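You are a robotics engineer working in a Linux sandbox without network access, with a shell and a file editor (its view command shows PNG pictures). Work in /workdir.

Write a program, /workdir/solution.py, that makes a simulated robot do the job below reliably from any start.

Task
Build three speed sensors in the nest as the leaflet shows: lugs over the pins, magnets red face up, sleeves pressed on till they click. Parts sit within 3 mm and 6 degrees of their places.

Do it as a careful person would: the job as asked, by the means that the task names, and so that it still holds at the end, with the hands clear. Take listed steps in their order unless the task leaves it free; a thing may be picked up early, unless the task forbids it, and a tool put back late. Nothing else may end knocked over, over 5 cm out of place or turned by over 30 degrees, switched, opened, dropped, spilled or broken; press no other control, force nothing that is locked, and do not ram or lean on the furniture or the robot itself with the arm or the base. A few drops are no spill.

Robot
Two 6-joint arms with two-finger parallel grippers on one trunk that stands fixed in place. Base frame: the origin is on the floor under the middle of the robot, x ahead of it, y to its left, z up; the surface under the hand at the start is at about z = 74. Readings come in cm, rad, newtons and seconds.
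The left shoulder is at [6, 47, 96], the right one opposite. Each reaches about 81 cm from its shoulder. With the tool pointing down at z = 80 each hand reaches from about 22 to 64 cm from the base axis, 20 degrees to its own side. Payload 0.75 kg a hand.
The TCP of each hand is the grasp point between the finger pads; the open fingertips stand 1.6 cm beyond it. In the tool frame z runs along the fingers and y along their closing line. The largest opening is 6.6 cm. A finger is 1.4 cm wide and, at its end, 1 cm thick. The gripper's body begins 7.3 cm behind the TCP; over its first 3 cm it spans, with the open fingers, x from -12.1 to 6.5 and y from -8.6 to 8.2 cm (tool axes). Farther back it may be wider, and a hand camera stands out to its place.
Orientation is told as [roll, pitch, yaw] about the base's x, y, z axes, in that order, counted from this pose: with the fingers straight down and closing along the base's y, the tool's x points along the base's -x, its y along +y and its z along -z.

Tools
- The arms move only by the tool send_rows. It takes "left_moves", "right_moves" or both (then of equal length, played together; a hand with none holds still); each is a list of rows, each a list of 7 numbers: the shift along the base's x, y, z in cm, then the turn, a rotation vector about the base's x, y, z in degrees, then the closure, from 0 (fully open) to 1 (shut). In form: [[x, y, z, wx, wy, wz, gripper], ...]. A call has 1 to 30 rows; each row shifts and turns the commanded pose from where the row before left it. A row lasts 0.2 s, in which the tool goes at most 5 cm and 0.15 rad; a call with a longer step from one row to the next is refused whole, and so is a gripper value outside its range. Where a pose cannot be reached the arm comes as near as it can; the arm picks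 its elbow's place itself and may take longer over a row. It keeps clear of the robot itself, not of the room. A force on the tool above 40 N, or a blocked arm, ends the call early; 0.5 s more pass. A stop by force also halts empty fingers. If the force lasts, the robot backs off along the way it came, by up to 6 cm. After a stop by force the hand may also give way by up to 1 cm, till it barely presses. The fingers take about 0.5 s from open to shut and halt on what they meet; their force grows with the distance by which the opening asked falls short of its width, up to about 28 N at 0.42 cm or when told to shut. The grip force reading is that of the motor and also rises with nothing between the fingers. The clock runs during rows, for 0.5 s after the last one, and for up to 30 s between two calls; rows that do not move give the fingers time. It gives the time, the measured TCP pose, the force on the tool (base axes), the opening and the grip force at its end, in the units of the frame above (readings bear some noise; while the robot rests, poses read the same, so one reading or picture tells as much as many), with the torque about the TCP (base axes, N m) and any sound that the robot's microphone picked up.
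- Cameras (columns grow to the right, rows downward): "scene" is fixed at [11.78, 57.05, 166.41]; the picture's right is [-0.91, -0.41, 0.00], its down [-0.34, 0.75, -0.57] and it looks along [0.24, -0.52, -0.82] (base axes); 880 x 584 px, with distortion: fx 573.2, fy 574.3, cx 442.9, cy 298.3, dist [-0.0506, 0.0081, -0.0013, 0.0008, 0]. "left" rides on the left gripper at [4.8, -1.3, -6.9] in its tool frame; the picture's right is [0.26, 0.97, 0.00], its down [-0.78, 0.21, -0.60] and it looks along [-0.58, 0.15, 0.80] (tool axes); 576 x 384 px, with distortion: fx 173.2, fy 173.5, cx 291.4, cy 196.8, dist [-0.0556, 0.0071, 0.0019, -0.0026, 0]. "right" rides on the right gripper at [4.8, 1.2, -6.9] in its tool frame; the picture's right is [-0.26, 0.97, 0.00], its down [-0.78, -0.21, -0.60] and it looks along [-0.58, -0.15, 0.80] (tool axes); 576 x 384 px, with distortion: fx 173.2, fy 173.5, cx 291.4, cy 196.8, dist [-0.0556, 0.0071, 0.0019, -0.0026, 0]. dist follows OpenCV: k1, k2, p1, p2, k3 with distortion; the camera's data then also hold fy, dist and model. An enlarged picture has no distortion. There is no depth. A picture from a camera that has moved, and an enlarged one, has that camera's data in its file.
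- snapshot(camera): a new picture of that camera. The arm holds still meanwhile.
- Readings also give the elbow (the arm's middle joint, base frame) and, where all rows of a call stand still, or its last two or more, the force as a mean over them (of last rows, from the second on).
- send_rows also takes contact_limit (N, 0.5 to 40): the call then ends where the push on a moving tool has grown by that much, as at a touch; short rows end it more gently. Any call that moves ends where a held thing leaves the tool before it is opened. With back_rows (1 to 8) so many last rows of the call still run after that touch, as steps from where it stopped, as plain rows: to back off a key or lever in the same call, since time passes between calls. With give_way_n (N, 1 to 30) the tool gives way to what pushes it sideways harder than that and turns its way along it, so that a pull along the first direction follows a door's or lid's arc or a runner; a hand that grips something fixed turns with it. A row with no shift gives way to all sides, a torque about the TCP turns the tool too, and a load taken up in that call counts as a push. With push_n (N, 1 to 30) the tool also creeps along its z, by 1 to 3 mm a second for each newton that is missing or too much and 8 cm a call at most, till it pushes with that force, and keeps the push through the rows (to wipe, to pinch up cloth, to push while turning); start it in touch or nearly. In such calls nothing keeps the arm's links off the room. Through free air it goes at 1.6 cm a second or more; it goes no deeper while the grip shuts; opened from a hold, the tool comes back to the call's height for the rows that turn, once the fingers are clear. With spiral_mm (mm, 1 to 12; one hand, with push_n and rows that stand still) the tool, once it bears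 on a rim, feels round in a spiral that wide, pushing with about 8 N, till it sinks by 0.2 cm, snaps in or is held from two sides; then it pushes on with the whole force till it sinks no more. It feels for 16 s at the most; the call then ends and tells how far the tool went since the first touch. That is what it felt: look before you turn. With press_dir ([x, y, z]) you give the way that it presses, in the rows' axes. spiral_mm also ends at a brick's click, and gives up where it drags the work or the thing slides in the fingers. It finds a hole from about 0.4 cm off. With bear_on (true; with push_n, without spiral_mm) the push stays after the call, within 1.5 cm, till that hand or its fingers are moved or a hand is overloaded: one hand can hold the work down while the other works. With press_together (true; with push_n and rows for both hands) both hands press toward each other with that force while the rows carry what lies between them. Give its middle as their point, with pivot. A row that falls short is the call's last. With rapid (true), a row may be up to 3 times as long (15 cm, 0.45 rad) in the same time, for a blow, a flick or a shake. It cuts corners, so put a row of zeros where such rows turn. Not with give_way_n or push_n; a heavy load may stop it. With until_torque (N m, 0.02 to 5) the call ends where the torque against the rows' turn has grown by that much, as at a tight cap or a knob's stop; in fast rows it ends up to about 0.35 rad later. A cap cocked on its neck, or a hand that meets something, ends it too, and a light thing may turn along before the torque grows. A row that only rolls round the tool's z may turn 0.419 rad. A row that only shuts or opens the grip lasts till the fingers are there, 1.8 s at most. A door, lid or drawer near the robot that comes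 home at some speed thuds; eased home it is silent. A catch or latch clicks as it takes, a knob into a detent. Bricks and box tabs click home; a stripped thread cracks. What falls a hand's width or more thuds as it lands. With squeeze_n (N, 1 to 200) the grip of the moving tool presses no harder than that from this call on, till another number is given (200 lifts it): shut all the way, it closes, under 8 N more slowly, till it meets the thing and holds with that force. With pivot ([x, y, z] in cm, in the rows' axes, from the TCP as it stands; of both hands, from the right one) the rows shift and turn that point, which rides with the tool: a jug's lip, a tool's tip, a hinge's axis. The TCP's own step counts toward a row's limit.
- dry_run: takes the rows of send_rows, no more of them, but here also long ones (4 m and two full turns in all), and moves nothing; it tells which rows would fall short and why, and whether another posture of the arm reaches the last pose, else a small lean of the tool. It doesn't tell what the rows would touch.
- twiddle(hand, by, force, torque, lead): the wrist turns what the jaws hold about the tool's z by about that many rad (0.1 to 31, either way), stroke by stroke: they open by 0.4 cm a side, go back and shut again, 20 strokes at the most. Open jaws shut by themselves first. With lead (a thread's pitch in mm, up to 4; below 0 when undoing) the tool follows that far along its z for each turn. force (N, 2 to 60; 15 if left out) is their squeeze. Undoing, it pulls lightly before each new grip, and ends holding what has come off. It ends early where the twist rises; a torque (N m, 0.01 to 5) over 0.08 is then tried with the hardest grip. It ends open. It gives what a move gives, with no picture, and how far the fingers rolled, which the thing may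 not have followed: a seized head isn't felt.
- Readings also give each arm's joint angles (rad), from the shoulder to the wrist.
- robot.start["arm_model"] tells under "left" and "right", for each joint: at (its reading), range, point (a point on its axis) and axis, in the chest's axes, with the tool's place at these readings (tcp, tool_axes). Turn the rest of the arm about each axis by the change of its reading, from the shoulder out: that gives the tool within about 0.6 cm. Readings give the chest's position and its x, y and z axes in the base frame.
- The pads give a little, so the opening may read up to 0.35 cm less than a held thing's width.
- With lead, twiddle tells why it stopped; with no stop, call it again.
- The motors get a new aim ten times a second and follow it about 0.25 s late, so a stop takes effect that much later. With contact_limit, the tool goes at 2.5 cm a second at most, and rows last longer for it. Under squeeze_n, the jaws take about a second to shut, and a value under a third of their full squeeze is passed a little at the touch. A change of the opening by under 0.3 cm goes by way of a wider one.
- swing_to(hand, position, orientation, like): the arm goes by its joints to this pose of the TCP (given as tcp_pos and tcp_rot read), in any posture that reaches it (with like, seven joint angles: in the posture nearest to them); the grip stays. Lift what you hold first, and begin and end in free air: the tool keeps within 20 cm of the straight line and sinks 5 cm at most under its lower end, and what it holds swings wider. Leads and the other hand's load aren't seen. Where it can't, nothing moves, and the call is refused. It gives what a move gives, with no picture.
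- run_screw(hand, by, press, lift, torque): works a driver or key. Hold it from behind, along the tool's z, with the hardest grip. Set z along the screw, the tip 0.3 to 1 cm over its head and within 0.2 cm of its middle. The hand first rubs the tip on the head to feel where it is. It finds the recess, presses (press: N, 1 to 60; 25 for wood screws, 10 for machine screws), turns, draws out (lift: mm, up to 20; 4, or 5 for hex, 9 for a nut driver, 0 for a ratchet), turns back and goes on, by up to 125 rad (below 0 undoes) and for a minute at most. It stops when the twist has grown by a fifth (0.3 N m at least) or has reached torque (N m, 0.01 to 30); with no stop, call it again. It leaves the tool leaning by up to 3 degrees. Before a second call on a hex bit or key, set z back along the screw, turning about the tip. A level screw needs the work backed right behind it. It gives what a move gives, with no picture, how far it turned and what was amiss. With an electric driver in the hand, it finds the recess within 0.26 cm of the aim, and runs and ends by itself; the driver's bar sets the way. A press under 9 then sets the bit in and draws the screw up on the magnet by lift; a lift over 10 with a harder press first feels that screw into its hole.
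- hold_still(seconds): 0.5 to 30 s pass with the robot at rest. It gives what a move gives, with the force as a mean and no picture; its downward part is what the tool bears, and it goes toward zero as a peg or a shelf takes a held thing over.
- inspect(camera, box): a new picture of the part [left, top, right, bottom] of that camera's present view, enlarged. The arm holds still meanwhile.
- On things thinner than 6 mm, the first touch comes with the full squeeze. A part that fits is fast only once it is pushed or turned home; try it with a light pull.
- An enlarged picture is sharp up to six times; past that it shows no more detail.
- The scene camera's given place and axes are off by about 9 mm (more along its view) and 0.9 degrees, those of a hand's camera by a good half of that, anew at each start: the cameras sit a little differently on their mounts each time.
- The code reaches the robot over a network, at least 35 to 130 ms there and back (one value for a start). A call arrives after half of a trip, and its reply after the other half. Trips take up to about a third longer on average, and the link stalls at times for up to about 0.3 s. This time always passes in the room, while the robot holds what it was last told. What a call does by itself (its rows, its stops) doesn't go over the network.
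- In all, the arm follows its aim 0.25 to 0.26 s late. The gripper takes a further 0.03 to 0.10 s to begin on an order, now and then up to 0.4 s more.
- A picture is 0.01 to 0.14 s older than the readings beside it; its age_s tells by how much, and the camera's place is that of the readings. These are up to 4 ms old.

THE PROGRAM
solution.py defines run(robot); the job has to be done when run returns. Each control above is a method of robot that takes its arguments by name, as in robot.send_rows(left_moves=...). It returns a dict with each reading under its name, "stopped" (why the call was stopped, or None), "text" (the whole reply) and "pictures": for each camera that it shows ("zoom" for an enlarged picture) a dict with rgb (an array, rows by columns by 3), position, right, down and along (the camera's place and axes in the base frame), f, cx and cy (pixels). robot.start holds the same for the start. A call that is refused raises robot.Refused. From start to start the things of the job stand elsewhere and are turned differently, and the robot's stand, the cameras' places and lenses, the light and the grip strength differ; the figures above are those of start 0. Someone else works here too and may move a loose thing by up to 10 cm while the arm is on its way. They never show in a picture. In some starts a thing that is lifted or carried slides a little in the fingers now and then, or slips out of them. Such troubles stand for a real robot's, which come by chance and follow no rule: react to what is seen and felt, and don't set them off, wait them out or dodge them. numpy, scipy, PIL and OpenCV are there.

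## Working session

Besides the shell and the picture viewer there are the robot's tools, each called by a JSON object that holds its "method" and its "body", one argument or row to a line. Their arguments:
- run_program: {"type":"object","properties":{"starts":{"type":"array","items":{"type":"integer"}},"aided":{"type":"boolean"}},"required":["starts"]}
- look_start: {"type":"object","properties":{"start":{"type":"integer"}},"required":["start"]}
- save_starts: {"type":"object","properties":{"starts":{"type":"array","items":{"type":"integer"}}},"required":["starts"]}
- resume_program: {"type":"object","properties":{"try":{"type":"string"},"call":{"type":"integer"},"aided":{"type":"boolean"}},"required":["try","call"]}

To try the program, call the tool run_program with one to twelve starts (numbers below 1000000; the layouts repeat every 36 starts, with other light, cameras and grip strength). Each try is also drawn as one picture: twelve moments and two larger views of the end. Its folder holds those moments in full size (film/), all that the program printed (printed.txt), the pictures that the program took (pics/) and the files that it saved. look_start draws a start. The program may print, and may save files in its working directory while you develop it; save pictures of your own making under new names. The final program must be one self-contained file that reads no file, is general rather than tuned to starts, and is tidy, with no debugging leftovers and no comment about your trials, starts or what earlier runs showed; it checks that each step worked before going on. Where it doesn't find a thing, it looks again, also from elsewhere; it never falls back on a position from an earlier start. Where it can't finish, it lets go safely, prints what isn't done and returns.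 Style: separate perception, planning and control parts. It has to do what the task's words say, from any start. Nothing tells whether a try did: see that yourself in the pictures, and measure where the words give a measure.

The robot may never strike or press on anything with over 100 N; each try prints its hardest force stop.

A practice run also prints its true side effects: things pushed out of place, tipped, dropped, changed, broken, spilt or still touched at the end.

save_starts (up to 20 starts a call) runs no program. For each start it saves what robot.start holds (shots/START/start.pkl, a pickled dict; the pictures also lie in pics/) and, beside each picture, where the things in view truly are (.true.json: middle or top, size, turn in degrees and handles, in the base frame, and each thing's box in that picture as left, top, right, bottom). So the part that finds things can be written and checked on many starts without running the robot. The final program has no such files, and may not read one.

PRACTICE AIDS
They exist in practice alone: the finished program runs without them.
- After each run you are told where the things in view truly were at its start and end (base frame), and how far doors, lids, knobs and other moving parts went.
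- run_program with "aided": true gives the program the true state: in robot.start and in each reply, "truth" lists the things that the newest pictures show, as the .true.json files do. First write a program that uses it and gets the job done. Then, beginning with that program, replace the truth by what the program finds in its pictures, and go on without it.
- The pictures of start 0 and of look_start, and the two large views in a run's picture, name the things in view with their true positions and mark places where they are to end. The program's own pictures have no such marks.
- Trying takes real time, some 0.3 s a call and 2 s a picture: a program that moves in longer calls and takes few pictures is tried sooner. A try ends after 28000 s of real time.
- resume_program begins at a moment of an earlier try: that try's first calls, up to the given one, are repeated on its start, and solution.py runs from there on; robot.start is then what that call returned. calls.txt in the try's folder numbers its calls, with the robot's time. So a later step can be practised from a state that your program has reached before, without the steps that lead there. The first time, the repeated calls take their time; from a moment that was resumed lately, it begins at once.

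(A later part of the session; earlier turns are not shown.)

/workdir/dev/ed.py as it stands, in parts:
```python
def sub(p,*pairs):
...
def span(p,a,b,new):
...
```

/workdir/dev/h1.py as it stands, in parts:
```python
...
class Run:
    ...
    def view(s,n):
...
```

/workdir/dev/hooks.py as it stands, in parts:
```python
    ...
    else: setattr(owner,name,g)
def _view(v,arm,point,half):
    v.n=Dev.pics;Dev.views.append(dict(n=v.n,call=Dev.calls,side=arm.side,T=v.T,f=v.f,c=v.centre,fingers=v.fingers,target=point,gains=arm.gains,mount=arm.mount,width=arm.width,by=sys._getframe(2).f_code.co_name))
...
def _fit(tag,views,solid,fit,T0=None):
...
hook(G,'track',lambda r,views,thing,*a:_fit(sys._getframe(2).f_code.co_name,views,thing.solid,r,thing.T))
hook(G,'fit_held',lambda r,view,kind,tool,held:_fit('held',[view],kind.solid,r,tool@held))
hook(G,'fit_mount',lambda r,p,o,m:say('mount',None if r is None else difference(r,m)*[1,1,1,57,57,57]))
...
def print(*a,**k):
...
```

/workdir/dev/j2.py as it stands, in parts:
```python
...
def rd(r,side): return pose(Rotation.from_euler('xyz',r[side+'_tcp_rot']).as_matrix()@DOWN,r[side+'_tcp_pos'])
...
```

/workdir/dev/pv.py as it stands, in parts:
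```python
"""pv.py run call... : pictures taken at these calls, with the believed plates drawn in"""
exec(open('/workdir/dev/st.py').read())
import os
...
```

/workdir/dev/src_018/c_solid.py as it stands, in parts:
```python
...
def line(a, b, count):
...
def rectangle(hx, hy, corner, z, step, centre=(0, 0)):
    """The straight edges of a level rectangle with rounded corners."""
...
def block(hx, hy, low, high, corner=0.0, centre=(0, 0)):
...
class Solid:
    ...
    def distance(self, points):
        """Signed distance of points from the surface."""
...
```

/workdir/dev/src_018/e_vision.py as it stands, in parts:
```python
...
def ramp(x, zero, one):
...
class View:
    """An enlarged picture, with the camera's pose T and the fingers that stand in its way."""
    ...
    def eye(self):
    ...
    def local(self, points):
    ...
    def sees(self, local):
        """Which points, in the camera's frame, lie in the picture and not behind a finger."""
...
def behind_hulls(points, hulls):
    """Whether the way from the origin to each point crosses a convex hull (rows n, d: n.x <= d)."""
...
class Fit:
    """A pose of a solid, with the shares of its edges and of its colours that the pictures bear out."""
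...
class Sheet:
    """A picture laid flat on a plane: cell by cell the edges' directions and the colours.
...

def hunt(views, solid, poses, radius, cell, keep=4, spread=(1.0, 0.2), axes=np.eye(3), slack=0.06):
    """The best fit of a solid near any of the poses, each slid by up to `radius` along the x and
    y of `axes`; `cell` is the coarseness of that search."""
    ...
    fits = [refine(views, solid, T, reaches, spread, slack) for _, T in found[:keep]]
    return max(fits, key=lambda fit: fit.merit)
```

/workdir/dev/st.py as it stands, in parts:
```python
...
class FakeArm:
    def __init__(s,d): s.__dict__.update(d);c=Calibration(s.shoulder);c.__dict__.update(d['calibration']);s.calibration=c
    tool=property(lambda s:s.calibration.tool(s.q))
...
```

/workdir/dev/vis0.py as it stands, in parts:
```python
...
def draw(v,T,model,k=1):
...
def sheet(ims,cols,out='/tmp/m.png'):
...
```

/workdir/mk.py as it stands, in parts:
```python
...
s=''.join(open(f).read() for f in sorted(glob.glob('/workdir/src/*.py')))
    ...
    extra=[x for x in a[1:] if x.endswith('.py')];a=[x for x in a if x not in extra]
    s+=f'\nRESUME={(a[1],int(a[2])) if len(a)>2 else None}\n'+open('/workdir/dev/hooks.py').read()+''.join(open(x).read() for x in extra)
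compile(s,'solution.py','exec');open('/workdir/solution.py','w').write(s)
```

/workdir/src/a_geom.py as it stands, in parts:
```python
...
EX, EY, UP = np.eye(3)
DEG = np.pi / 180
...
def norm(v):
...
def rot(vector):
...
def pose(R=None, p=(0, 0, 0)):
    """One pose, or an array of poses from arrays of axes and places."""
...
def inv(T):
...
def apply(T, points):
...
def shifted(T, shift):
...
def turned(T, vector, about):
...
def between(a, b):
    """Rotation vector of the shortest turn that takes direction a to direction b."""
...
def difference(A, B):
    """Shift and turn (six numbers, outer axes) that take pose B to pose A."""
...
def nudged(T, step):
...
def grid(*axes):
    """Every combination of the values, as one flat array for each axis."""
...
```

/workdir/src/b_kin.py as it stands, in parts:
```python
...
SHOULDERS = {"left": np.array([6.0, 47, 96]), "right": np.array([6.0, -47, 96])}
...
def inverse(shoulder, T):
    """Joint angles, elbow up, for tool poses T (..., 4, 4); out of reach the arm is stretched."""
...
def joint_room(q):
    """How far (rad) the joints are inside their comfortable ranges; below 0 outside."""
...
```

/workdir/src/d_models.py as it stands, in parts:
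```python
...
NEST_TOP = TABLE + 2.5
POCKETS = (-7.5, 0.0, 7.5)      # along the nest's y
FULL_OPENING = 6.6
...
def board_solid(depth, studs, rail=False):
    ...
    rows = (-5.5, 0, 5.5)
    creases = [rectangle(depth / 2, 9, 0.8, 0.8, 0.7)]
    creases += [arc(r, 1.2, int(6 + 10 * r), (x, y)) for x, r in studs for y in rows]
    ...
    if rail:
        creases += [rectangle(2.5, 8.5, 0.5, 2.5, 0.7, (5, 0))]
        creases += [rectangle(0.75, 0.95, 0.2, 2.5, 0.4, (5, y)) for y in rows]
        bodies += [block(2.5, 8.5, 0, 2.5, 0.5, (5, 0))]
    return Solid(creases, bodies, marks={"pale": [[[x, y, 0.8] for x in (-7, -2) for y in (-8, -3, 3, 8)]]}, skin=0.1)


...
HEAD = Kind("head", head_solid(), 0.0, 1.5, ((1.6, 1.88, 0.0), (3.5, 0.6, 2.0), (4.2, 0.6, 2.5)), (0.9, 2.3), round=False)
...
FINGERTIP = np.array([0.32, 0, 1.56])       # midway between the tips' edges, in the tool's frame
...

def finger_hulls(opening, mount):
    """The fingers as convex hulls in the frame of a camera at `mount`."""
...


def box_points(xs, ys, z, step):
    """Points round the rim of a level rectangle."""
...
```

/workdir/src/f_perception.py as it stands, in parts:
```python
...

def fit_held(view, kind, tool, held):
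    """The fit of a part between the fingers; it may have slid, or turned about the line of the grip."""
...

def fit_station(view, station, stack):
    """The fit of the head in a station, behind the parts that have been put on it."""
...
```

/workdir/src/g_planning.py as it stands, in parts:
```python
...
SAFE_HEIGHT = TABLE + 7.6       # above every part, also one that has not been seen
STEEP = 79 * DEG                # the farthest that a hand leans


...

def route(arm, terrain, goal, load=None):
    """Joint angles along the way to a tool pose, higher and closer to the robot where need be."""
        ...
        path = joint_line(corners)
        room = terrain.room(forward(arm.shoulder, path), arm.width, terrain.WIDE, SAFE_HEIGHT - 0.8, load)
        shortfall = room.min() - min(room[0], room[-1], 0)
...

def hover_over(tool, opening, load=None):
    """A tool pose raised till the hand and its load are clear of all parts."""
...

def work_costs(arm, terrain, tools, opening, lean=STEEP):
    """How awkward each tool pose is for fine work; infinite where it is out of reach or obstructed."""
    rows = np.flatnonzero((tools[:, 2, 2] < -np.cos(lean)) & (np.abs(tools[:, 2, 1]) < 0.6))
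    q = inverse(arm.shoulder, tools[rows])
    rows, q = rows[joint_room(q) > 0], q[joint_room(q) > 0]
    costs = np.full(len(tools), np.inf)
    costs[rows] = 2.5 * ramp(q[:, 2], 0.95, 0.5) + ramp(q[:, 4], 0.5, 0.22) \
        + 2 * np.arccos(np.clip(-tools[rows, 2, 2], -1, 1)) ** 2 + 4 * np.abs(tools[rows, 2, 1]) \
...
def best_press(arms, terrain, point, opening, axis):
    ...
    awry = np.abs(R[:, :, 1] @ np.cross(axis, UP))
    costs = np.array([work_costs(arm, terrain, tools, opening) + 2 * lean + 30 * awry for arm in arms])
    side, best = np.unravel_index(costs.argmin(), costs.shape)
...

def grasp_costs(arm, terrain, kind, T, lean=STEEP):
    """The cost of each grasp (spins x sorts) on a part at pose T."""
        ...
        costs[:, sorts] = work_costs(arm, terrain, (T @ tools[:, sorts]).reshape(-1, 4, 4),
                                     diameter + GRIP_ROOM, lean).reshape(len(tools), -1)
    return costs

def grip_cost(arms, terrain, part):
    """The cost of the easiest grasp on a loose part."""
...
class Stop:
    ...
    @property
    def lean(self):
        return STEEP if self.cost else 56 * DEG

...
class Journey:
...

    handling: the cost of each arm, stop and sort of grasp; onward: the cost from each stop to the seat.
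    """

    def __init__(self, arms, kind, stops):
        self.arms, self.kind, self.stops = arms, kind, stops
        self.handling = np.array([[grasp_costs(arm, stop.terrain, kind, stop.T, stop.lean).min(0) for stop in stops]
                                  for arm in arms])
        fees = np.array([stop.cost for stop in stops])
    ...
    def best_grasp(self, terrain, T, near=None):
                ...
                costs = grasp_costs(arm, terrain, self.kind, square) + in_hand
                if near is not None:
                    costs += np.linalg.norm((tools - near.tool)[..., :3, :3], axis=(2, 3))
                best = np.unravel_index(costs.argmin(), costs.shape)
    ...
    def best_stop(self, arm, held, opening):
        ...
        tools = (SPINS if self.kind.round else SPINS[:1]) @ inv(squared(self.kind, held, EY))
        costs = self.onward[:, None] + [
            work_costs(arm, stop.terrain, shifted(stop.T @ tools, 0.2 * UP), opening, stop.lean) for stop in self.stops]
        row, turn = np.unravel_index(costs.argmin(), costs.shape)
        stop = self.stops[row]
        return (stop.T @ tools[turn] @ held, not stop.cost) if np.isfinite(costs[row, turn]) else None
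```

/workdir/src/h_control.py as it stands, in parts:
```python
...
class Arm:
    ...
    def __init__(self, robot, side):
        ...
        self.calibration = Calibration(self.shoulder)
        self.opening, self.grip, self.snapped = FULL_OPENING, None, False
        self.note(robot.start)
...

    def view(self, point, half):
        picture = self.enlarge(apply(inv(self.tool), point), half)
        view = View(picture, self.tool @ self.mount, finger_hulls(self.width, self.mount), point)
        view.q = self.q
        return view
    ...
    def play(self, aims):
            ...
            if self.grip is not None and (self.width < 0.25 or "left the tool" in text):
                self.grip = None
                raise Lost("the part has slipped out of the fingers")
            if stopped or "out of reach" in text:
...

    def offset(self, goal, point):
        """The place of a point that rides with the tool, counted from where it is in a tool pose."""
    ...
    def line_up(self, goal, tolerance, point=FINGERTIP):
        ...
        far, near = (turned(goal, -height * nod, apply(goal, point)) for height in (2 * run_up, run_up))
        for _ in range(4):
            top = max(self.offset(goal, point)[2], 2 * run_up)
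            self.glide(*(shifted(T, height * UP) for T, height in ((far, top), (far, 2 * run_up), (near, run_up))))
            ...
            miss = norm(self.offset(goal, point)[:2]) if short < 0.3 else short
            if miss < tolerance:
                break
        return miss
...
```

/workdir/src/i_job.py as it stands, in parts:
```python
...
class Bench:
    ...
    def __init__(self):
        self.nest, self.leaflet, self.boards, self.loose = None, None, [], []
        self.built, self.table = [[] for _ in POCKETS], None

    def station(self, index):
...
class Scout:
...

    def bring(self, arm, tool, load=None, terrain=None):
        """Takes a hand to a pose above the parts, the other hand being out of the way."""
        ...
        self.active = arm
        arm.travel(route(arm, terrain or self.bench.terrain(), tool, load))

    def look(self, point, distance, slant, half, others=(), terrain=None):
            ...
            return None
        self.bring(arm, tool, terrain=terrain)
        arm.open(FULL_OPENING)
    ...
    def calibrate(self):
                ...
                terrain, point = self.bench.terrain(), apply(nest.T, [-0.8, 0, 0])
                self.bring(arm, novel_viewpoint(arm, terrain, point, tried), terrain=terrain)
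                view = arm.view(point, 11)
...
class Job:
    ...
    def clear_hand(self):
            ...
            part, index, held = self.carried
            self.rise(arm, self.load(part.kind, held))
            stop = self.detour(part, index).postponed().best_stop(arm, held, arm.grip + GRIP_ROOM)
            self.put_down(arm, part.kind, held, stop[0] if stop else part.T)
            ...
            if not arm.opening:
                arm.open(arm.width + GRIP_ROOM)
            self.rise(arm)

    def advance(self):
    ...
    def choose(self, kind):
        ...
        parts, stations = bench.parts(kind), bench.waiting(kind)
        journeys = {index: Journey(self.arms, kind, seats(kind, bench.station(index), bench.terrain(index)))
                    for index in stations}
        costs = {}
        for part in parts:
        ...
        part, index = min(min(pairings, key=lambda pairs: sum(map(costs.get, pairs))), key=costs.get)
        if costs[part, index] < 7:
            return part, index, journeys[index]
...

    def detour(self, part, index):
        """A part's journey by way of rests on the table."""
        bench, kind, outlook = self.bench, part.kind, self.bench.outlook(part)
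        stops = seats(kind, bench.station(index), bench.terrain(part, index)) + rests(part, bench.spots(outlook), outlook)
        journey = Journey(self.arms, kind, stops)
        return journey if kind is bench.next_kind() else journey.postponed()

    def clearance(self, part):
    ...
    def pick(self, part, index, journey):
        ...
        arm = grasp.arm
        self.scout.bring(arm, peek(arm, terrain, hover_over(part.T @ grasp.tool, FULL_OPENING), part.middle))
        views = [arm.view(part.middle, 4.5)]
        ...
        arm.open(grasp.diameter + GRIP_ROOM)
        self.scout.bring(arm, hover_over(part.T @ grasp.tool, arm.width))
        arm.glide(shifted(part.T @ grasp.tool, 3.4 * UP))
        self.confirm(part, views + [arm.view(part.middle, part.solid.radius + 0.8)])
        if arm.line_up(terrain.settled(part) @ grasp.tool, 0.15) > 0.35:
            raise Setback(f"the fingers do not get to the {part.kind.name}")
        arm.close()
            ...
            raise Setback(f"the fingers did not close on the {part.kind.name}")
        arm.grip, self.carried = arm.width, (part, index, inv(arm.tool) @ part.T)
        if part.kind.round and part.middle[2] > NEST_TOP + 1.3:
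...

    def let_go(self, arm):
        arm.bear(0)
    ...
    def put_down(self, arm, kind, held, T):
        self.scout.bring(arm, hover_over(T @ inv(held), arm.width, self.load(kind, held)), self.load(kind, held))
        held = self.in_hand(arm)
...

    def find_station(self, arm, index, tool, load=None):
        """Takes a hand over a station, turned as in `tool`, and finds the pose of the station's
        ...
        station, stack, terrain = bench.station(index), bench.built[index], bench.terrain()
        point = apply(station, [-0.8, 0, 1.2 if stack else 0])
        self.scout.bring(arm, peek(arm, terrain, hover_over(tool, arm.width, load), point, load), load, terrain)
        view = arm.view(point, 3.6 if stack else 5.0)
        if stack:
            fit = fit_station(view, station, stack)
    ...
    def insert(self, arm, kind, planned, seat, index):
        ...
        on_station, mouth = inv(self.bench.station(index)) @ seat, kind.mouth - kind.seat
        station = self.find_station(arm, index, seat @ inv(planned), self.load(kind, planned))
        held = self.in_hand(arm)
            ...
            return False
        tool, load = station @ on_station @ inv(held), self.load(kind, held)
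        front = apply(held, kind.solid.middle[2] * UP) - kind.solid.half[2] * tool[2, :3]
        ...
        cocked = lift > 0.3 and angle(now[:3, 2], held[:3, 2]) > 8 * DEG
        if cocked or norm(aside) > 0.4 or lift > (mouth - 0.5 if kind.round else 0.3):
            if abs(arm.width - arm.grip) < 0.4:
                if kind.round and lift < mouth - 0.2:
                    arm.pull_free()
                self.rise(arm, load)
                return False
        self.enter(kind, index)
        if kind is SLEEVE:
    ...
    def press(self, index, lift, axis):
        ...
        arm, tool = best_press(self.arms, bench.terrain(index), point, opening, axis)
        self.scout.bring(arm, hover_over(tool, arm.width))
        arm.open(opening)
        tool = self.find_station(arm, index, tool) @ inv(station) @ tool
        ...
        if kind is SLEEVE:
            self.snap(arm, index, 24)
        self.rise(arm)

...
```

```bash
cd /workdir && export OMP_NUM_THREADS=1 && cat dev/j2.py | head -24; cat > dev/j15.py <<'EOF'
exec(open('/workdir/dev/j2.py').read().split("if __name__")[0])
run,a,b=sys.argv[1],int(sys.argv[2]),int(sys.argv[3])
S=pickle.load(open(f'/workdir/runs/{run}/log.pkl','rb'))[2];prev=None
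np.set_printoptions(precision=1,suppress=True,linewidth=200)
for n,kw,r in S:
    side='left' if 'left_moves' in kw else 'right';T=rd(r,side);q=inverse(SHOULDERS[side],T)
    if a<=n<=b and prev:
        rows=np.array(kw[side+'_moves']);tot=rows[:,:6].sum(0)*[1,1,1,DEG,DEG,DEG]
        qa=inverse(SHOULDERS[side],nudged(prev[0],tot))
        print(n,len(rows),'cmd',1e3*(qa-prev[1]),'act',1e3*(q-prev[1]),'dz',round(tot[2],2),round(T[2,3]-prev[0][2,3],2),'q',np.array2string(q[1:3],precision=2),'F',r[side+'_wrist_force'])
    prev=(T,q)
EOF
python3 dev/j15.py 026_start9 460 476; python3 dev/j15.py 026_start7 322 333
```

```text
exec(open('/workdir/dev/core.py').read())
def rd(r,side): return pose(Rotation.from_euler('xyz',r[side+'_tcp_rot']).as_matrix()@DOWN,r[side+'_tcp_pos'])
def series(run,side,S=None):
    n0=int(run.split('start')[1]);st=pickle.load(open(f'/workdir/shots/{n0}/start.pkl','rb'))
    if S is None: S=pickle.load(open(f'/workdir/runs/{run}/log.pkl','rb'))[2]
    sh=SHOULDERS[side];cmd=rd(st,side);out=[];q0=inverse(sh,cmd)
    for n,kw,r in S:
        rows=kw.get(side+'_moves')
        if rows is None: continue
        C=[cmd]
        for row in rows:
            cmd=nudged(cmd,np.r_[row[:3],np.array(row[3:6])*DEG]);C.append(cmd)
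        if r['stopped']: break
        T=rd(r,side);q=inverse(sh,T);J=jac(sh,q)
        out.append(dict(n=n,C=np.array(C),q=q,q0=q0,T=T,tau=J.T@np.r_[np.array(r[side+'_wrist_force'])/100,r[side+'_moment']],F=r[side+'_wrist_force'],r=r));q0=q
    return out
def jac(sh,q):
    P=forward(sh,q+1e-5*np.eye(7,6,-1));return (difference(P[1:],P[0])/1e-5).T
def fit(D,side,show=True):
    sh=SHOULDERS[side];C=np.array([d['C'][-1] for d in D]);q=np.array([d['q'] for d in D]);L=joint_loads(sh,q)
    A=[inverse(sh,d['C']) for d in D];last=np.array([a[-1]-a[max(len(a)-4,0)] for a in A]);dq=q-np.array([d['q0'] for d in D])
    ok=(np.abs(dq)>.02)&(np.sign(last)==np.sign(dq))&(np.abs(last)>.004)&np.array([len(a)>4 for a in A])[:,None];s=np.sign(dq)
    def res(x):
        aim=inverse(sh,pose(C[:,:3,:3]@rot(x[3:6]),C[:,:3,3]+x[:3]))
460 8 cmd [  2.   12.7  50.4  -3.  -81.8  21.7] act [  4.8  54.1  39.5  -4.3 -73.   21.2] dz -2.23 -4.32 q [1.01 0.7 ] F [18.1, -17.4, -2.3]
461 2 cmd [ -3.4   1.6   9.9  -0.4 -15.6   0.3] act [ -2.   -4.6  13.7  -0.2 -15.8   1.3] dz -0.39 -0.14 q [1.   0.72] F [17.2, -16.0, -1.3]
462 2 cmd [  0.3   1.6   9.2  -0.3 -12.9   2.1] act [  1.3   0.8  23.   -3.2 -24.8   4.9] dz -0.36 -0.72 q [1.   0.74] F [17.7, -17.8, -1.7]
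463 2 cmd [  0.3   2.1   8.3  -0.5 -14.3   1.9] act [ 0.1 -0.2  0.5 -0.5 -3.9 -0.7] dz -0.36 0.0 q [1.   0.74] F [8.9, -8.6, -1.8]
464 2 cmd [  0.1   1.8   8.8  -0.4 -12.6   1.9] act [ 0.  -2.1  2.9 -0.  -7.5  0.3] dz -0.36 0.04 q [1.   0.74] F [2.0, -1.8, -0.7]
465 2 cmd [  0.    1.6   9.6  -0.3 -10.3   1.8] act [ -0.2   0.8   3.    0.8 -12.1   1.2] dz -0.38 -0.13 q [1.   0.75] F [11.1, -10.7, 0.5]
466 7 cmd [ -3.7  10.1 -57.4   2.   69.7 -11.2] act [ -3.9  12.8 -58.2   5.5  69.2 -11. ] dz 1.1 0.96 q [1.01 0.69] F [12.8, -12.1, 0.3]
467 2 cmd [  4.    1.1  11.1  -0.3 -12.2   4. ] act [  4.1  -0.1   7.9  -3.3 -10.    4.6] dz -0.39 -0.22 q [1.01 0.7 ] F [11.5, -11.2, 0.4]
468 2 cmd [  0.8   1.1  12.4  -0.3 -13.3   1.4] act [  0.3  -0.3  21.2  -0.4 -16.3   1.9] dz -0.43 -0.61 q [1.01 0.72] F [12.9, -11.9, 1.3]
469 2 cmd [  0.2   1.4   9.9  -0.4 -15.5   1. ] act [ -0.4  -1.5  11.    0.3 -12.6   0.8] dz -0.37 -0.24 q [1.01 0.73] F [13.9, -11.9, -1.1]
470 2 cmd [ -0.2   1.7  11.7  -0.5 -17.7   1.4] act [  0.3  -2.8  26.3  -1.5 -30.5   3.6] dz -0.44 -0.61 q [1.01 0.75] F [13.8, -13.0, -0.5]
471 2 cmd [  0.2   1.4   6.7  -0.4 -11.2   0.8] act [ 0.4 -0.3  3.2  0.8 -4.7  0.6] dz -0.28 -0.08 q [1.01 0.76] F [12.8, -11.6, -0.5]
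472 2 cmd [-0.9  1.   4.9 -0.2 -8.1 -0.1] act [-0.9 -0.5  3.8 -1.  -6.   0.8] dz -0.2 -0.08 q [1.01 0.76] F [1.3, -1.3, -1.2]
473 2 cmd [ 0.1  0.6  3.  -0.1 -4.3  0.6] act [-0.4 -0.8  0.4 -0.4 -5.6 -1.3] dz -0.12 0.04 q [1.01 0.76] F [8.5, -7.8, 0.0]
474 2 cmd [ 0.4  0.7  4.2 -0.1 -2.8  1.2] act [ 1.3  1.8  8.7  0.1 -6.5  3.4] dz -0.17 -0.36 q [1.01 0.77] F [11.7, -11.2, 0.7]
475 2 cmd [ -0.4   1.7   8.3  -0.4 -12.1   0.6] act [-0.9 -1.6  3.7 -0.5 -5.7 -0.4] dz -0.34 -0.01 q [1.01 0.77] F [-1.1, 1.0, 0.3]
476 1 cmd [-0.3  2.6 -7.5  7.3 13.2 -0.5] act [-0.1  0.7 -1.4 -0.   0.9  1.8] dz 0.05 0.0 q [1.01 0.77] F [-7.6, 7.9, -0.1]
322 8 cmd [  2.3  58.2  16.   20.3 -61.2 -29.3] act [  1.   53.1  35.6  19.4 -72.1 -35.9] dz -3.99 -4.31 q [1.05 0.74] F [4.0, -6.5, 2.6]
323 2 cmd [ -0.    2.2  11.4   3.2 -19.1  -4.1] act [-0.4  1.6  5.1  2.7 -8.4 -4.7] dz -0.39 -0.22 q [1.05 0.75] F [-5.3, 7.5, 3.4]
324 2 cmd [ -0.3   1.8  10.    2.6 -16.7  -3.1] act [  0.4  -0.8  13.6   4.7 -24.7  -4.5] dz -0.34 -0.21 q [1.05 0.76] F [-1.7, 4.0, 2.8]
325 2 cmd [  0.3   1.4  10.9   3.  -13.7  -3.9] act [ -0.1   2.4   5.8   3.7 -11.8  -3.8] dz -0.38 -0.26 q [1.05 0.77] F [2.4, -4.0, 4.6]
326 2 cmd [ -0.1   1.5  12.8   3.6 -15.1  -4.7] act [ -0.3   2.1  12.7   4.5 -10.1  -5.4] dz -0.45 -0.54 q [1.05 0.78] F [3.8, -4.7, 4.2]
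327 2 cmd [ -0.2   2.1   9.9   3.7 -16.8  -4.7] act [  0.5   5.8  15.7   5.2 -26.3  -4.5] dz -0.35 -0.73 q [1.06 0.79] F [4.0, -5.5, 3.1]
328 2 cmd [  0.3   2.8  10.1   4.7 -18.6  -5.8] act [  0.3  -2.    6.9   3.4 -11.8  -4.5] dz -0.38 0.0 q [1.06 0.8 ] F [2.5, -3.7, 4.0]
329 2 cmd [-0.1  4.3  1.7 -9.7 17.8  1.5] act [  0.1   1.8   7.3 -13.9   2.6  10.6] dz -0.59 -0.48 q [1.06 0.81] F [-9.6, 12.4, 3.5]
330 8 cmd [0. 0. 0. 0. 0. 0.] act [ -0.2   5.6   1.5   5.2  -4.3 -11.6] dz 0.0 -0.39 q [1.06 0.81] F [0.9, -0.2, 0.1]
333 10 cmd [  -0.  -150.   -62.5  -34.6  142.1   46.1] act [ -0.9  -3.4 -34.  -21.5  81.5  24.9] dz 11.31 0.66 q [1.06 0.78] F [6.0, -11.9, 0.5]
```

```bash
cd /workdir && grep -h "recheck other" runs/02[26]_start*/log.txt | sed 's/  */ /g;s/\[ /[/g' | awk '{e=substr($6,2)+0; n=substr($8,2)+0; if(n>15) print $6,$7,$8,$10,$11,$12}' | sort | awk 'NR%3==1' | head -40; for r in runs/026_start*; do echo $r; grep "boards" $r/log.txt | head -1 | cut -c1-200; done
```

```text
e0.30 c1.00 n33 [-0.27 0.17 -0.
e0.30 c1.00 n33 [-0.31 0.16 -0.
e0.32 c1.00 n34 [-0.3 0.16 -0.
e0.57 c1.00 n30 [0.18 0.02 0.
e0.69 c1.00 n16 [-0.15 0.02 -0.
e0.73 c1.00 n30 [0.05 -0.01 -0.
e0.77 c1.00 n39 [0.05 0.07 -0.
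e0.82 c1.00 n22 [-0.02 -0.23 0.
e0.88 c1.00 n25 [0.31 -0.08 0.
runs/026_start15
[106 231s] boards ['[49.76 18.97 74.  ] tilt 0.0 yaw -1', '[ 49.28 -36.18  74.  ] tilt 0.0 yaw -1']
runs/026_start2
[106 259s] boards ['[ 44.45 -30.54  74.  ] tilt 0.0 yaw -0', '[44.74 26.18 74.  ] tilt 0.0 yaw -1']
runs/026_start3
[110 268s] boards ['[ 42.03 -29.77  74.  ] tilt 0.0 yaw 3', '[44.36 24.35 74.  ] tilt 0.0 yaw -1']
runs/026_start4
[107 255s] boards ['[ 44.81 -35.63  74.  ] tilt 0.0 yaw -0', '[44.8  19.57 74.  ] tilt 0.0 yaw -0']
runs/026_start7
[110 262s] boards ['[ 45.31 -30.39  74.  ] tilt 0.0 yaw 0', '[44.76 24.92 74.  ] tilt 0.0 yaw -0']
runs/026_start9
[112 259s] boards ['[ 45.16 -30.71  74.  ] tilt 0.0 yaw -0', '[52.01 25.97 74.  ] tilt 0.0 yaw -1']
```

```bash
cd /workdir && export OMP_NUM_THREADS=1 && cat > /tmp/t.py <<'EOF'
exec(open('/workdir/dev/h1.py').read().split("if __name__")[0])
R=Run('026_start2');f=R.F[122];v=R.view(f['views'][0]);B=BOARDS[0]
ims=[draw(v,B,f['T'],1.3)]
for rad in (.6,1.0):
    fit=track([v],Thing(B,f['T0']),rad,(0.4,0.4,0.02,0.002,0.002,0.02));print(fit.edges,fit.count,difference(fit.T,f['T0']))
fit=hunt([v],B,[f['T0']],1.0,.1,1,(0.4,0.4,0.02,0.002,0.002,0.02));print(fit.edges,fit.count,difference(fit.T,f['T0']));ims.append(draw(v,B,fit.T,1.3))
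sheet(ims,2)
EOF
python3 /tmp/t.py
```

```text
0.30303030303030304 33 [-0.357  0.162 -0.002  0.     0.    -0.001]
0.35294117647058826 34 [-0.294  0.22  -0.007  0.     0.    -0.011]
0.5333333333333333 30 [-0.807  0.181  0.002 -0.    -0.     0.001]
```

View /tmp/m.png

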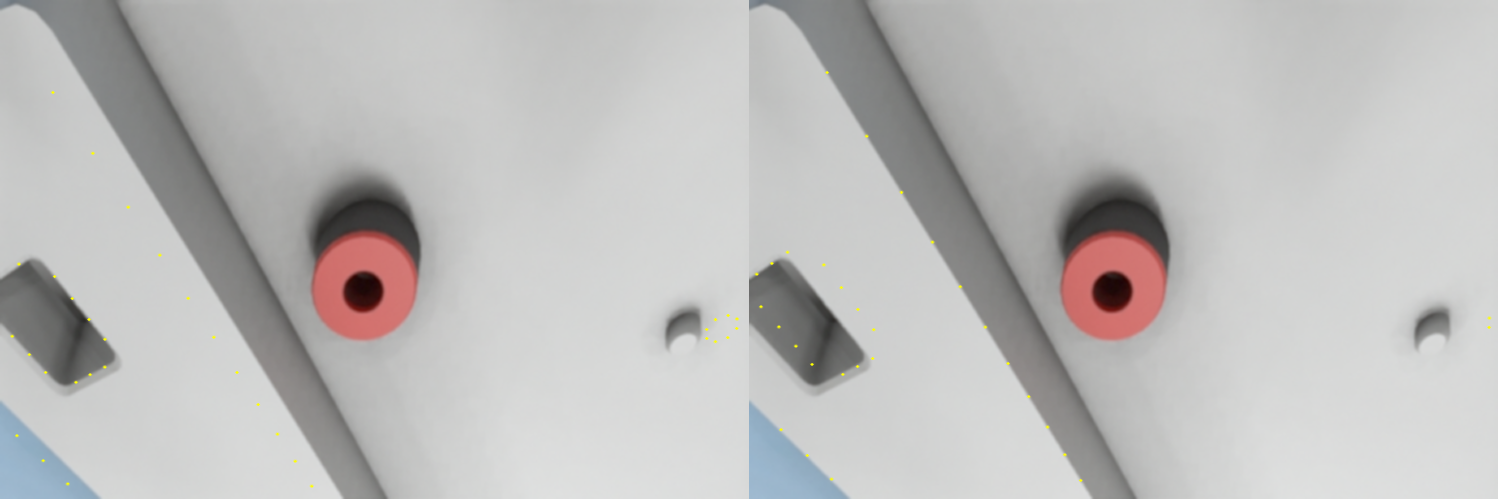

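```bash
cd /workdir && export OMP_NUM_THREADS=1 && cat > /tmp/t.py <<'EOF'
exec(open('/workdir/dev/h1.py').read().split("if __name__")[0])
ims=[]
for run,c,zs in (('026_start4',(44.5,19.5),(74.8,76.5)),('026_start7',(44.5,24.5),(74.8,76.5)),('026_start4',(44.5,-35.5),(74.8,)),('026_start7',(44.5,-30.5),(74.8,))):
    R=Run(run);V=[R.view(d['n']) for d in R.V if d['by'] in('look','overview') and d['call']<130]
    P=np.array([[c[0]+a,c[1]+b,75] for a in(-8,-4,0,4,8) for b in(-8,-4,0,4,8)]);v=max(V,key=lambda v:v.sees(v.local(P)).sum()-.05*norm(v.target[:2]-c))
    for z in zs:
        S=Sheet(v,pose(None,[*c,z]),(11,11),.05);im=(255*((S.rgb*S.valid[...,None]).clip(0,255)/255)**2).astype(np.uint8).copy()
        for k in range(-10,11):
            u=int(220+k*20)
            for o in (0,210):cv2.line(im,(u,o),(u,o+(8 if k%5 else 18)),(255,0,0));cv2.line(im,(o,u),(o+(8 if k%5 else 18),u),(255,0,0))
        ims.append(im)
sheet(ims,3)
EOF
python3 /tmp/t.py
```

```text
(no output)
```

View /tmp/m.png

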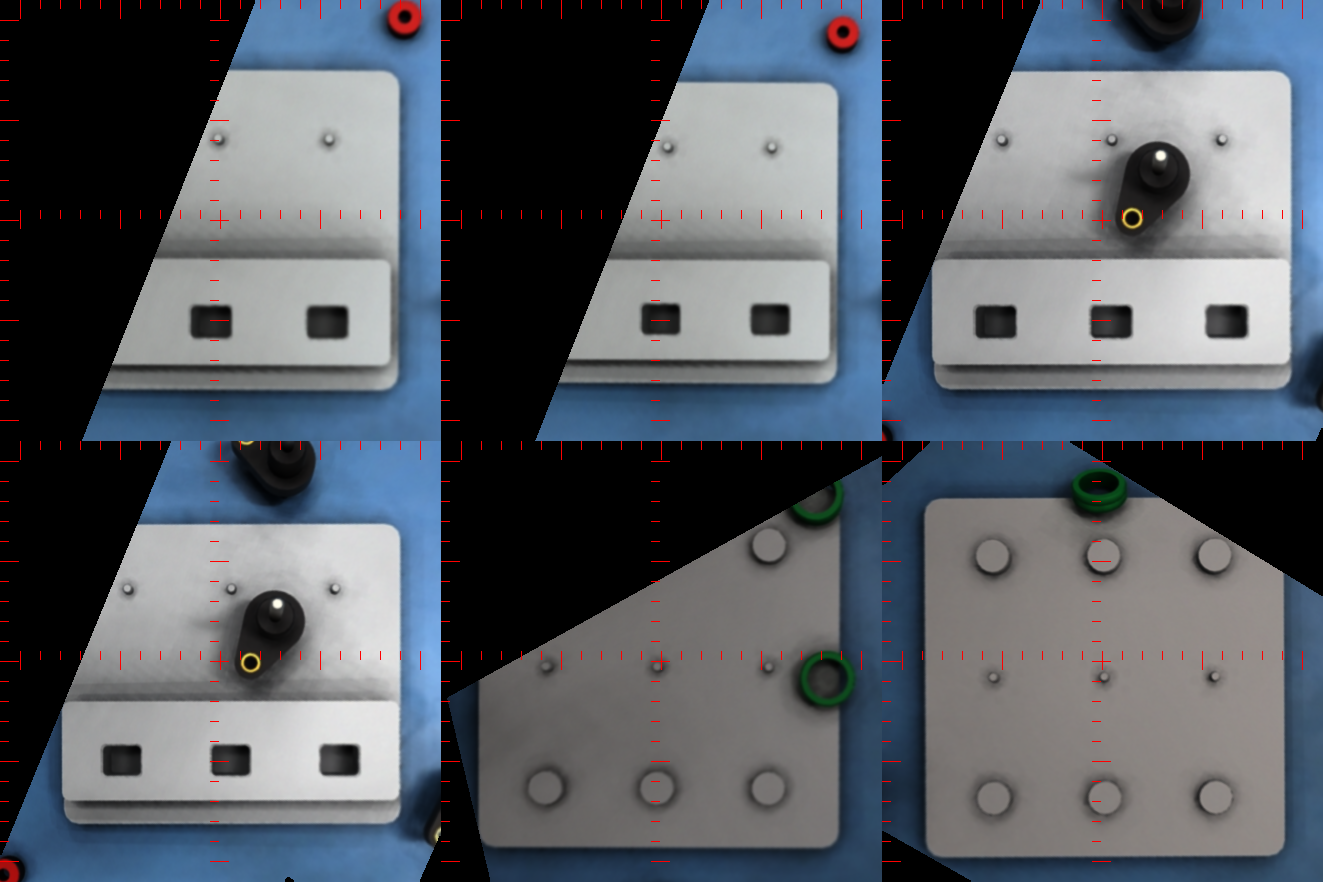

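```bash
cd /workdir && sed -n 28,48p src/a_geom.py && cat > /tmp/e3.py <<'EOF'
exec(open('/workdir/dev/ed.py').read())
sub('src/d_models.py',
('''    creases = [rectangle(depth / 2, 9, 0.8, 0.8, 0.7)]''','''    creases = [rectangle(depth / 2, 9, 0.8, 0.8, 0.5)]'''),
('''rectangle(2.5, 8.5, 0.5, 2.5, 0.7, (5, 0))''','''rectangle(2.5, 8.5, 0.5, 2.5, 0.5, (4, 0))'''),
('''rectangle(0.75, 0.95, 0.2, 2.5, 0.4, (5, y))''','''rectangle(0.75, 0.95, 0.2, 2.5, 0.4, (4.5, y))'''),
('''block(2.5, 8.5, 0, 2.5, 0.5, (5, 0))''','''block(2.5, 8.5, 0, 2.5, 0.5, (4, 0))'''))
span('src/d_models.py','def finger_hulls(opening, mount):','def box_points(','''def hand_hulls(opening, load, mount, margin):
    """The fingers and a load of points, a little enlarged, as convex hulls in the frame of a camera at `mount`."""
    finger, hulls = np.vstack([finger_corners(opening, 0), finger_corners(opening, 8.5)]), []
    for points in (finger, finger * [1, -1, 1], *([] if load is None else [load])):
        planes = ConvexHull(apply(inv(mount), points)).equations
        hulls.append(np.unique(np.c_[planes[:, :3], margin - planes[:, 3]].round(4), axis=0))
    return hulls


def pad_points(opening):
    """Points on the gripping face of either finger."""
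    x, depth = grid(np.linspace(-0.2, 0.85, 4), np.linspace(0, 1.2, 5))
    pad = np.c_[x, opening / 2 + 0.099 * depth, FINGERTIP[2] - depth]
    return np.array([pad, pad * [1, -1, 1]])


''')
sub('src/e_vision.py',
('''def hunt(views, solid, poses, radius, cell, keep=4, spread=(1.0, 0.2), axes=np.eye(3), slack=0.06):
''','''def hunt(views, solid, poses, radius, cell, keep=4, spread=(1.0, 0.2), axes=np.eye(3), slack=0.06,
         worth=lambda fit: fit.merit):
'''),('''    return max(fits, key=lambda fit: fit.merit)''','''    return max(fits, key=worth)'''))
span('src/f_perception.py','def fit_held(','def fit_station(','''def fit_held(view, kind, tool, held, opening):
    """The fit of a part between the fingers, or None; it may have slid, or turned about the line of the grip."""
    T, grip, axes = tool @ held, apply(tool, FINGERTIP), view.T[:3, :3]

    def worth(fit):
        gripped = kind.solid.distance(apply(inv(fit.T) @ tool, pad_points(opening))).min(1).max() < 0.2
        return gripped * fit.edges * (0.8 + 0.2 * fit.colour)

    fit = hunt([view], kind.solid, [T], 0.3, 0.07, 1, (0.3, 0.05), axes)
    if worth(fit) < 0.6:
        poses = [shifted(turned(T, tool[:3, 1] * a * DEG, grip), tool[:3, 2] * d)
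                 for a in (0, -10, 10, -22, 22, -38, 38, -60, 60, -85, 85) for d in (-0.3, 0, 0.4)]
        moved = hunt([view], kind.solid, poses, 0.7, 0.09, 10, (0.4, 0.15), axes, worth=worth)
        fit = moved if worth(moved) > worth(fit) + 0.05 else fit
    if kind.round:
        fit.T = pose(rot(between(T[:3, 2], fit.T[:3, 2])) @ T[:3, :3], fit.T[:3, 3])
    return fit if worth(fit) > 0.33 else None


''')
sub('src/g_planning.py',
('def route(arm, terrain, goal, load=None):','def route(arm, terrain, goal):'),
('SAFE_HEIGHT - 0.8, load)','SAFE_HEIGHT - 0.8, arm.load)'),
('''def work_costs(arm, terrain, tools, opening, lean=STEEP):
    """How awkward each tool pose is for fine work; infinite where it is out of reach or obstructed."""
    rows = np.flatnonzero((tools[:, 2, 2] < -np.cos(lean)) & (np.abs(tools[:, 2, 1]) < 0.6))
''','''def work_costs(arm, terrain, tools, opening, fine=False):
    """How awkward each tool pose is; infinite where it is out of reach or obstructed.
    Fine work calls for a well bent elbow and for a hand that leans less."""
    rows = np.flatnonzero((tools[:, 2, 2] < -np.cos((56 if fine else 79) * DEG)) & (np.abs(tools[:, 2, 1]) < 0.6))
'''),
('costs[rows] = 2.5 * ramp(q[:, 2], 0.95, 0.5) +','costs[rows] = (10 if fine else 2.5) * ramp(q[:, 2], 0.97, 0.5) +'),
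('STEEP = 79 * DEG                # the farthest that a hand leans\n',''),
('work_costs(arm, terrain, tools, opening) + 2 * lean','work_costs(arm, terrain, tools, opening, True) + 2 * lean'),
('def grasp_costs(arm, terrain, kind, T, lean=STEEP):','def grasp_costs(arm, terrain, kind, T, fine=False):'),
('diameter + GRIP_ROOM, lean).reshape','diameter + GRIP_ROOM, fine).reshape'),
('''    def lean(self):
        return STEEP if self.cost else 56 * DEG''','''    def is_seat(self):
        return not self.cost'''),
('''    handling: the cost of each arm, stop and sort of grasp; onward: the cost from each stop to the seat.
    """

    def __init__(self, arms, kind, stops):
        self.arms, self.kind, self.stops = arms, kind, stops
        self.handling = np.array([[grasp_costs(arm, stop.terrain, kind, stop.T, stop.lean).min(0) for stop in stops]
                                  for arm in arms])''','''    handling: the cost of each arm, stop and sort of grasp; onward: the cost from each stop to the seat;
    shunned: tool poses at which a grasp has failed.
    """

    def __init__(self, arms, kind, stops, shunned):
        self.arms, self.kind, self.stops, self.shunned = arms, kind, stops, shunned
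        self.handling = np.array([[grasp_costs(arm, stop.terrain, kind, stop.T, stop.is_seat).min(0) for stop in stops]
                                  for arm in arms])'''),
('''                if near is not None:
                    costs += np.linalg''','''                costs += sum(4 * likeness(T @ tools, tool) for tool in self.shunned)
                if near is not None:
                    costs += np.linalg'''),
('''        costs = self.onward[:, None] + [
            work_costs(arm, stop.terrain, shifted(stop.T @ tools, 0.2 * UP), opening, stop.lean) for stop in self.stops]
''','''        costs = self.onward[:, None] + [work_costs(arm, stop.terrain, shifted(stop.T @ tools, 0.2 * UP),
                                                   opening, stop.is_seat) for stop in self.stops]
'''),
('held, not stop.cost)','held, stop.is_seat)'),
('''def grip_cost(''','''def likeness(tools, other):
    """How nearly each tool pose puts the fingers where another one does, from 0 to 1."""
    apart = np.linalg.norm(tools[..., :3, 3] - other[:3, 3], axis=-1)
    return ramp(apart, 4, 2) * ramp(np.abs(tools[..., :3, 1] @ other[:3, 1]), 0.7, 1)


def grip_cost('''))
span('src/g_planning.py','def hover_over(','def work_costs(','''def hover_over(arm, tool):
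    """A tool pose raised till the hand and its load are clear of all parts."""
    points = np.vstack([*hand_points(round(arm.width, 1)), *([] if arm.load is None else [arm.load])])
    return shifted(tool, max(SAFE_HEIGHT + 1.2 - apply(tool, points)[:, 2].min(), 0) * UP)


def peek(arm, terrain, tool, thing):
    """A pose above a tool pose, shifted as little as lets the camera see a thing past the fingers and their load."""
    shifts = np.column_stack(grid(np.arange(-8, 9), np.arange(-8, 9), (0, 2)))
    tools = pose(None, shifts) @ hover_over(arm, tool)
    local = apply(inv(tools @ arm.mount), apply(thing.T, thing.solid.creases[::9, :3]))
    hidden = behind_hulls(local, hand_hulls(arm.width, arm.load, arm.mount, 0.3))
    hidden |= (np.abs(local[..., :2]) > [1.0, 0.8] * local[..., 2:]).any(-1)
    barred = joint_room(inverse(arm.shoulder, tools)) < 0
    barred |= terrain.room(tools, arm.width, terrain.EASY, load=arm.load) < 0
    return tools[(16 * hidden.mean(1) + 0.4 * np.linalg.norm(shifts, axis=1) + 99 * barred).argmin()]


''')
sub('src/h_control.py',
('self.opening, self.grip, self.snapped = FULL_OPENING, None, False','''self.opening, self.snapped = FULL_OPENING, False
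        self.grip = self.load = None        # the width of what is held, and points on it in the tool's frame'''),
('''    def view(self, point, half):
        picture = self.enlarge(apply(inv(self.tool), point), half)
        view = View(picture, self.tool @ self.mount, finger_hulls(self.width, self.mount), point)
''','''    def view(self, point, half, of_load=False):
        picture = self.enlarge(apply(inv(self.tool), point), half)
        hulls = hand_hulls(self.width, None if of_load else self.load, self.mount, 0.05)
        view = View(picture, self.tool @ self.mount, hulls, point)
'''),
('''                self.grip = None
                raise Lost''','''                self.grip = self.load = None
                raise Lost'''),
('''        self.grip = None
        if abs(opening''','''        self.grip = self.load = None
        if abs(opening'''),
('''        for _ in range(4):
            top = max(''','''        for attempt in range(4):
            top = max('''),
('''            if miss < tolerance:
                break''','''            if miss < tolerance or attempt and short >= 0.3:
                break'''),
('''    def offset(self, goal, point):''','''    def rise(self):
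        """Goes straight up till the hand and its load are clear of all parts."""
        hover = hover_over(self, self.tool)
        if hover[2, 3] > self.tool[2, 3] + 1:
            self.glide(hover)

    def offset(self, goal, point):'''))
sub('src/i_job.py',
('''        self.built, self.table = [[] for _ in POCKETS], None
''','''        self.built, self.table, self.failed_grasps = [[] for _ in POCKETS], None, []
'''),
('def bring(self, arm, tool, load=None, terrain=None):','def bring(self, arm, tool, terrain=None):'),
('self.bench.terrain(), tool, load))','self.bench.terrain(), tool))'),
('self.bring(arm, tool, terrain=terrain)','self.bring(arm, tool, terrain)'),
('point, tried), terrain=terrain)','point, tried), terrain)'),
('''            self.rise(arm, self.load(part.kind, held))
            stop =''','''            arm.rise()
            stop ='''),
('''                arm.open(arm.width + GRIP_ROOM)
            self.rise(arm)
''','''                arm.open(arm.width + GRIP_ROOM)
            arm.rise()
'''),
('''        journeys = {index: Journey(self.arms, kind, seats(kind, bench.station(index), bench.terrain(index)))
                    for index in stations}
''','''        journeys = {index: self.journey(kind, index, bench.terrain(index)) for index in stations}
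'''),
('if costs[part, index] < 7:','if costs[part, index] < 5:'),
('''    def detour(self, part, index):
        """A part's journey by way of rests on the table."""
        bench, kind, outlook = self.bench, part.kind, self.bench.outlook(part)
        stops = seats(kind, bench.station(index), bench.terrain(part, index)) + rests(part, bench.spots(outlook), outlook)
        journey = Journey(self.arms, kind, stops)
        return journey if kind is bench.next_kind() else journey.postponed()
''','''    def journey(self, kind, index, terrain, stopovers=()):
        stops = [*seats(kind, self.bench.station(index), terrain), *stopovers]
        return Journey(self.arms, kind, stops, self.bench.failed_grasps)

    def detour(self, part, index):
        """A part's journey with the choice of rests on the table."""
        bench, outlook = self.bench, self.bench.outlook(part)
        journey = self.journey(part.kind, index, bench.terrain(part, index), rests(part, bench.spots(outlook), outlook))
        return journey if part.kind is bench.next_kind() else journey.postponed()
'''),
('''peek(arm, terrain, hover_over(part.T @ grasp.tool, FULL_OPENING), part.middle))''','''peek(arm, terrain, part.T @ grasp.tool, part))'''),
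('''hover_over(part.T @ grasp.tool, arm.width))''','''hover_over(arm, part.T @ grasp.tool))'''),
('''        if arm.line_up(terrain.settled(part) @ grasp.tool, 0.15) > 0.35:
''','''        bench.failed_grasps.append(terrain.settled(part) @ grasp.tool)
        if arm.line_up(bench.failed_grasps[-1], 0.15) > 0.35:
'''))
span('src/i_job.py','        arm.grip, self.carried = arm.width, (part, index, inv(arm.tool) @ part.T)','    def let_go(self','''        bench.failed_grasps.pop()
        arm.grip = arm.width
        self.carry(arm, part, index, inv(arm.tool) @ part.T)
        if part.kind.round and part.middle[2] > NEST_TOP + 1.3:
            arm.pull_free()
        arm.rise()
        return arm, self.in_hand(arm)

    def carry(self, arm, part, index, held):
        self.carried, arm.load = (part, index, held), apply(held, part.solid.creases[::5, :3])

    def in_hand(self, arm):
        """Where the carried part now sits in the tool's frame, as the hand's camera sees it."""
        part, index, held = self.carried
        view = arm.view(apply(arm.tool @ held, part.solid.middle), part.solid.radius + 0.4, of_load=True)
        fit = fit_held(view, part.kind, view.T @ inv(arm.mount), held, arm.width)
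        if fit:
            self.carry(arm, part, index, arm.mount @ inv(view.T) @ fit.T)
        return self.carried[2]

''')
sub('src/i_job.py',
('''hover_over(T @ inv(held), arm.width, self.load(kind, held)), self.load(kind, held))''','''hover_over(arm, T @ inv(held)))'''),
('def find_station(self, arm, index, tool, load=None):','def find_station(self, arm, index, tool):'),
('''        point = apply(station, [-0.8, 0, 1.2 if stack else 0])
        self.scout.bring(arm, peek(arm, terrain, hover_over(tool, arm.width, load), point, load), load, terrain)
        view = arm.view(point, 3.6 if stack else 5.0)
''','''        self.scout.bring(arm, peek(arm, terrain, tool, Thing(HEAD.solid, station)), terrain)
        view = arm.view(apply(station, [-0.8, 0, 1.2 if stack else 0]), 3.6 if stack else 5.0)
'''),
('seat @ inv(planned), self.load(kind, planned))','seat @ inv(planned))'),
('tool, load = station @ on_station @ inv(held), self.load(kind, held)','tool = station @ on_station @ inv(held)'),
('''        if cocked or norm(aside) > 0.4 or lift > (mouth - 0.5 if kind.round else 0.3):
            if abs(arm.width - arm.grip) < 0.4:
                if kind.round and lift < mouth - 0.2:
                    arm.pull_free()
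                self.rise(arm, load)
                return False
''','''        if (cocked or norm(aside) > 0.4 or lift > mouth - 0.5) and abs(arm.width - arm.grip) < 0.4:
            if kind.round and lift < mouth - 0.2:
                arm.pull_free()
            arm.rise()
            return False
'''),
('hover_over(tool, arm.width))\n        arm.open(opening)','hover_over(arm, tool))\n        arm.open(opening)'),
('''            self.snap(arm, index, 24)
        self.rise(arm)''','''            self.snap(arm, index, 24)
        arm.rise()'''))
sub('dev/hooks.py',('def _view(v,arm,point,half):','def _view(v,arm,point,half,**k):'),
("lambda r,view,kind,tool,held:_fit('held',[view],kind.solid,r,tool@held)","lambda r,view,kind,tool,held,o:_fit('held',[view],kind.solid,r or Fit(tool@held),tool@held)"))
sub('dev/st.py',("def __init__(s,d): s.__dict__.update(d);","def __init__(s,d): s.load=None;s.__dict__.update(d);"))
EOF
python3 /tmp/e3.py; grep -n "self.rise\|self.load(\|finger_hulls\|STEEP" src/*.py; ./mk.py dev; python3 dev/lint.py
```

```text
def rot(vector):
    return cv2.Rodrigues(np.asarray(vector, float))[0]


def rotvec(R):
    return Rotation.from_matrix(R).as_rotvec()


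def pose(R=None, p=(0, 0, 0)):
    """One pose, or an array of poses from arrays of axes and places."""
    R, p = np.eye(3) if R is None else np.asarray(R), np.asarray(p, float)
    T = np.zeros(np.broadcast_shapes(R.shape[:-2], p.shape[:-1]) + (4, 4))
    T[..., :3, :3], T[..., :3, 3], T[..., 3, 3] = R, p, 1
    return T


def inv(T):
    return pose(T[:3, :3].T, -T[:3, :3].T @ T[:3, 3])


undefined set()
unused []
long [427, 946, 1601, 1857, 1968, 2163, 2180, 2181, 2183, 2185, 2188, 2195, 2199, 2204, 2209, 2211, 2217, 2218, 2219, 2231, 2233, 2234, 2245]
```

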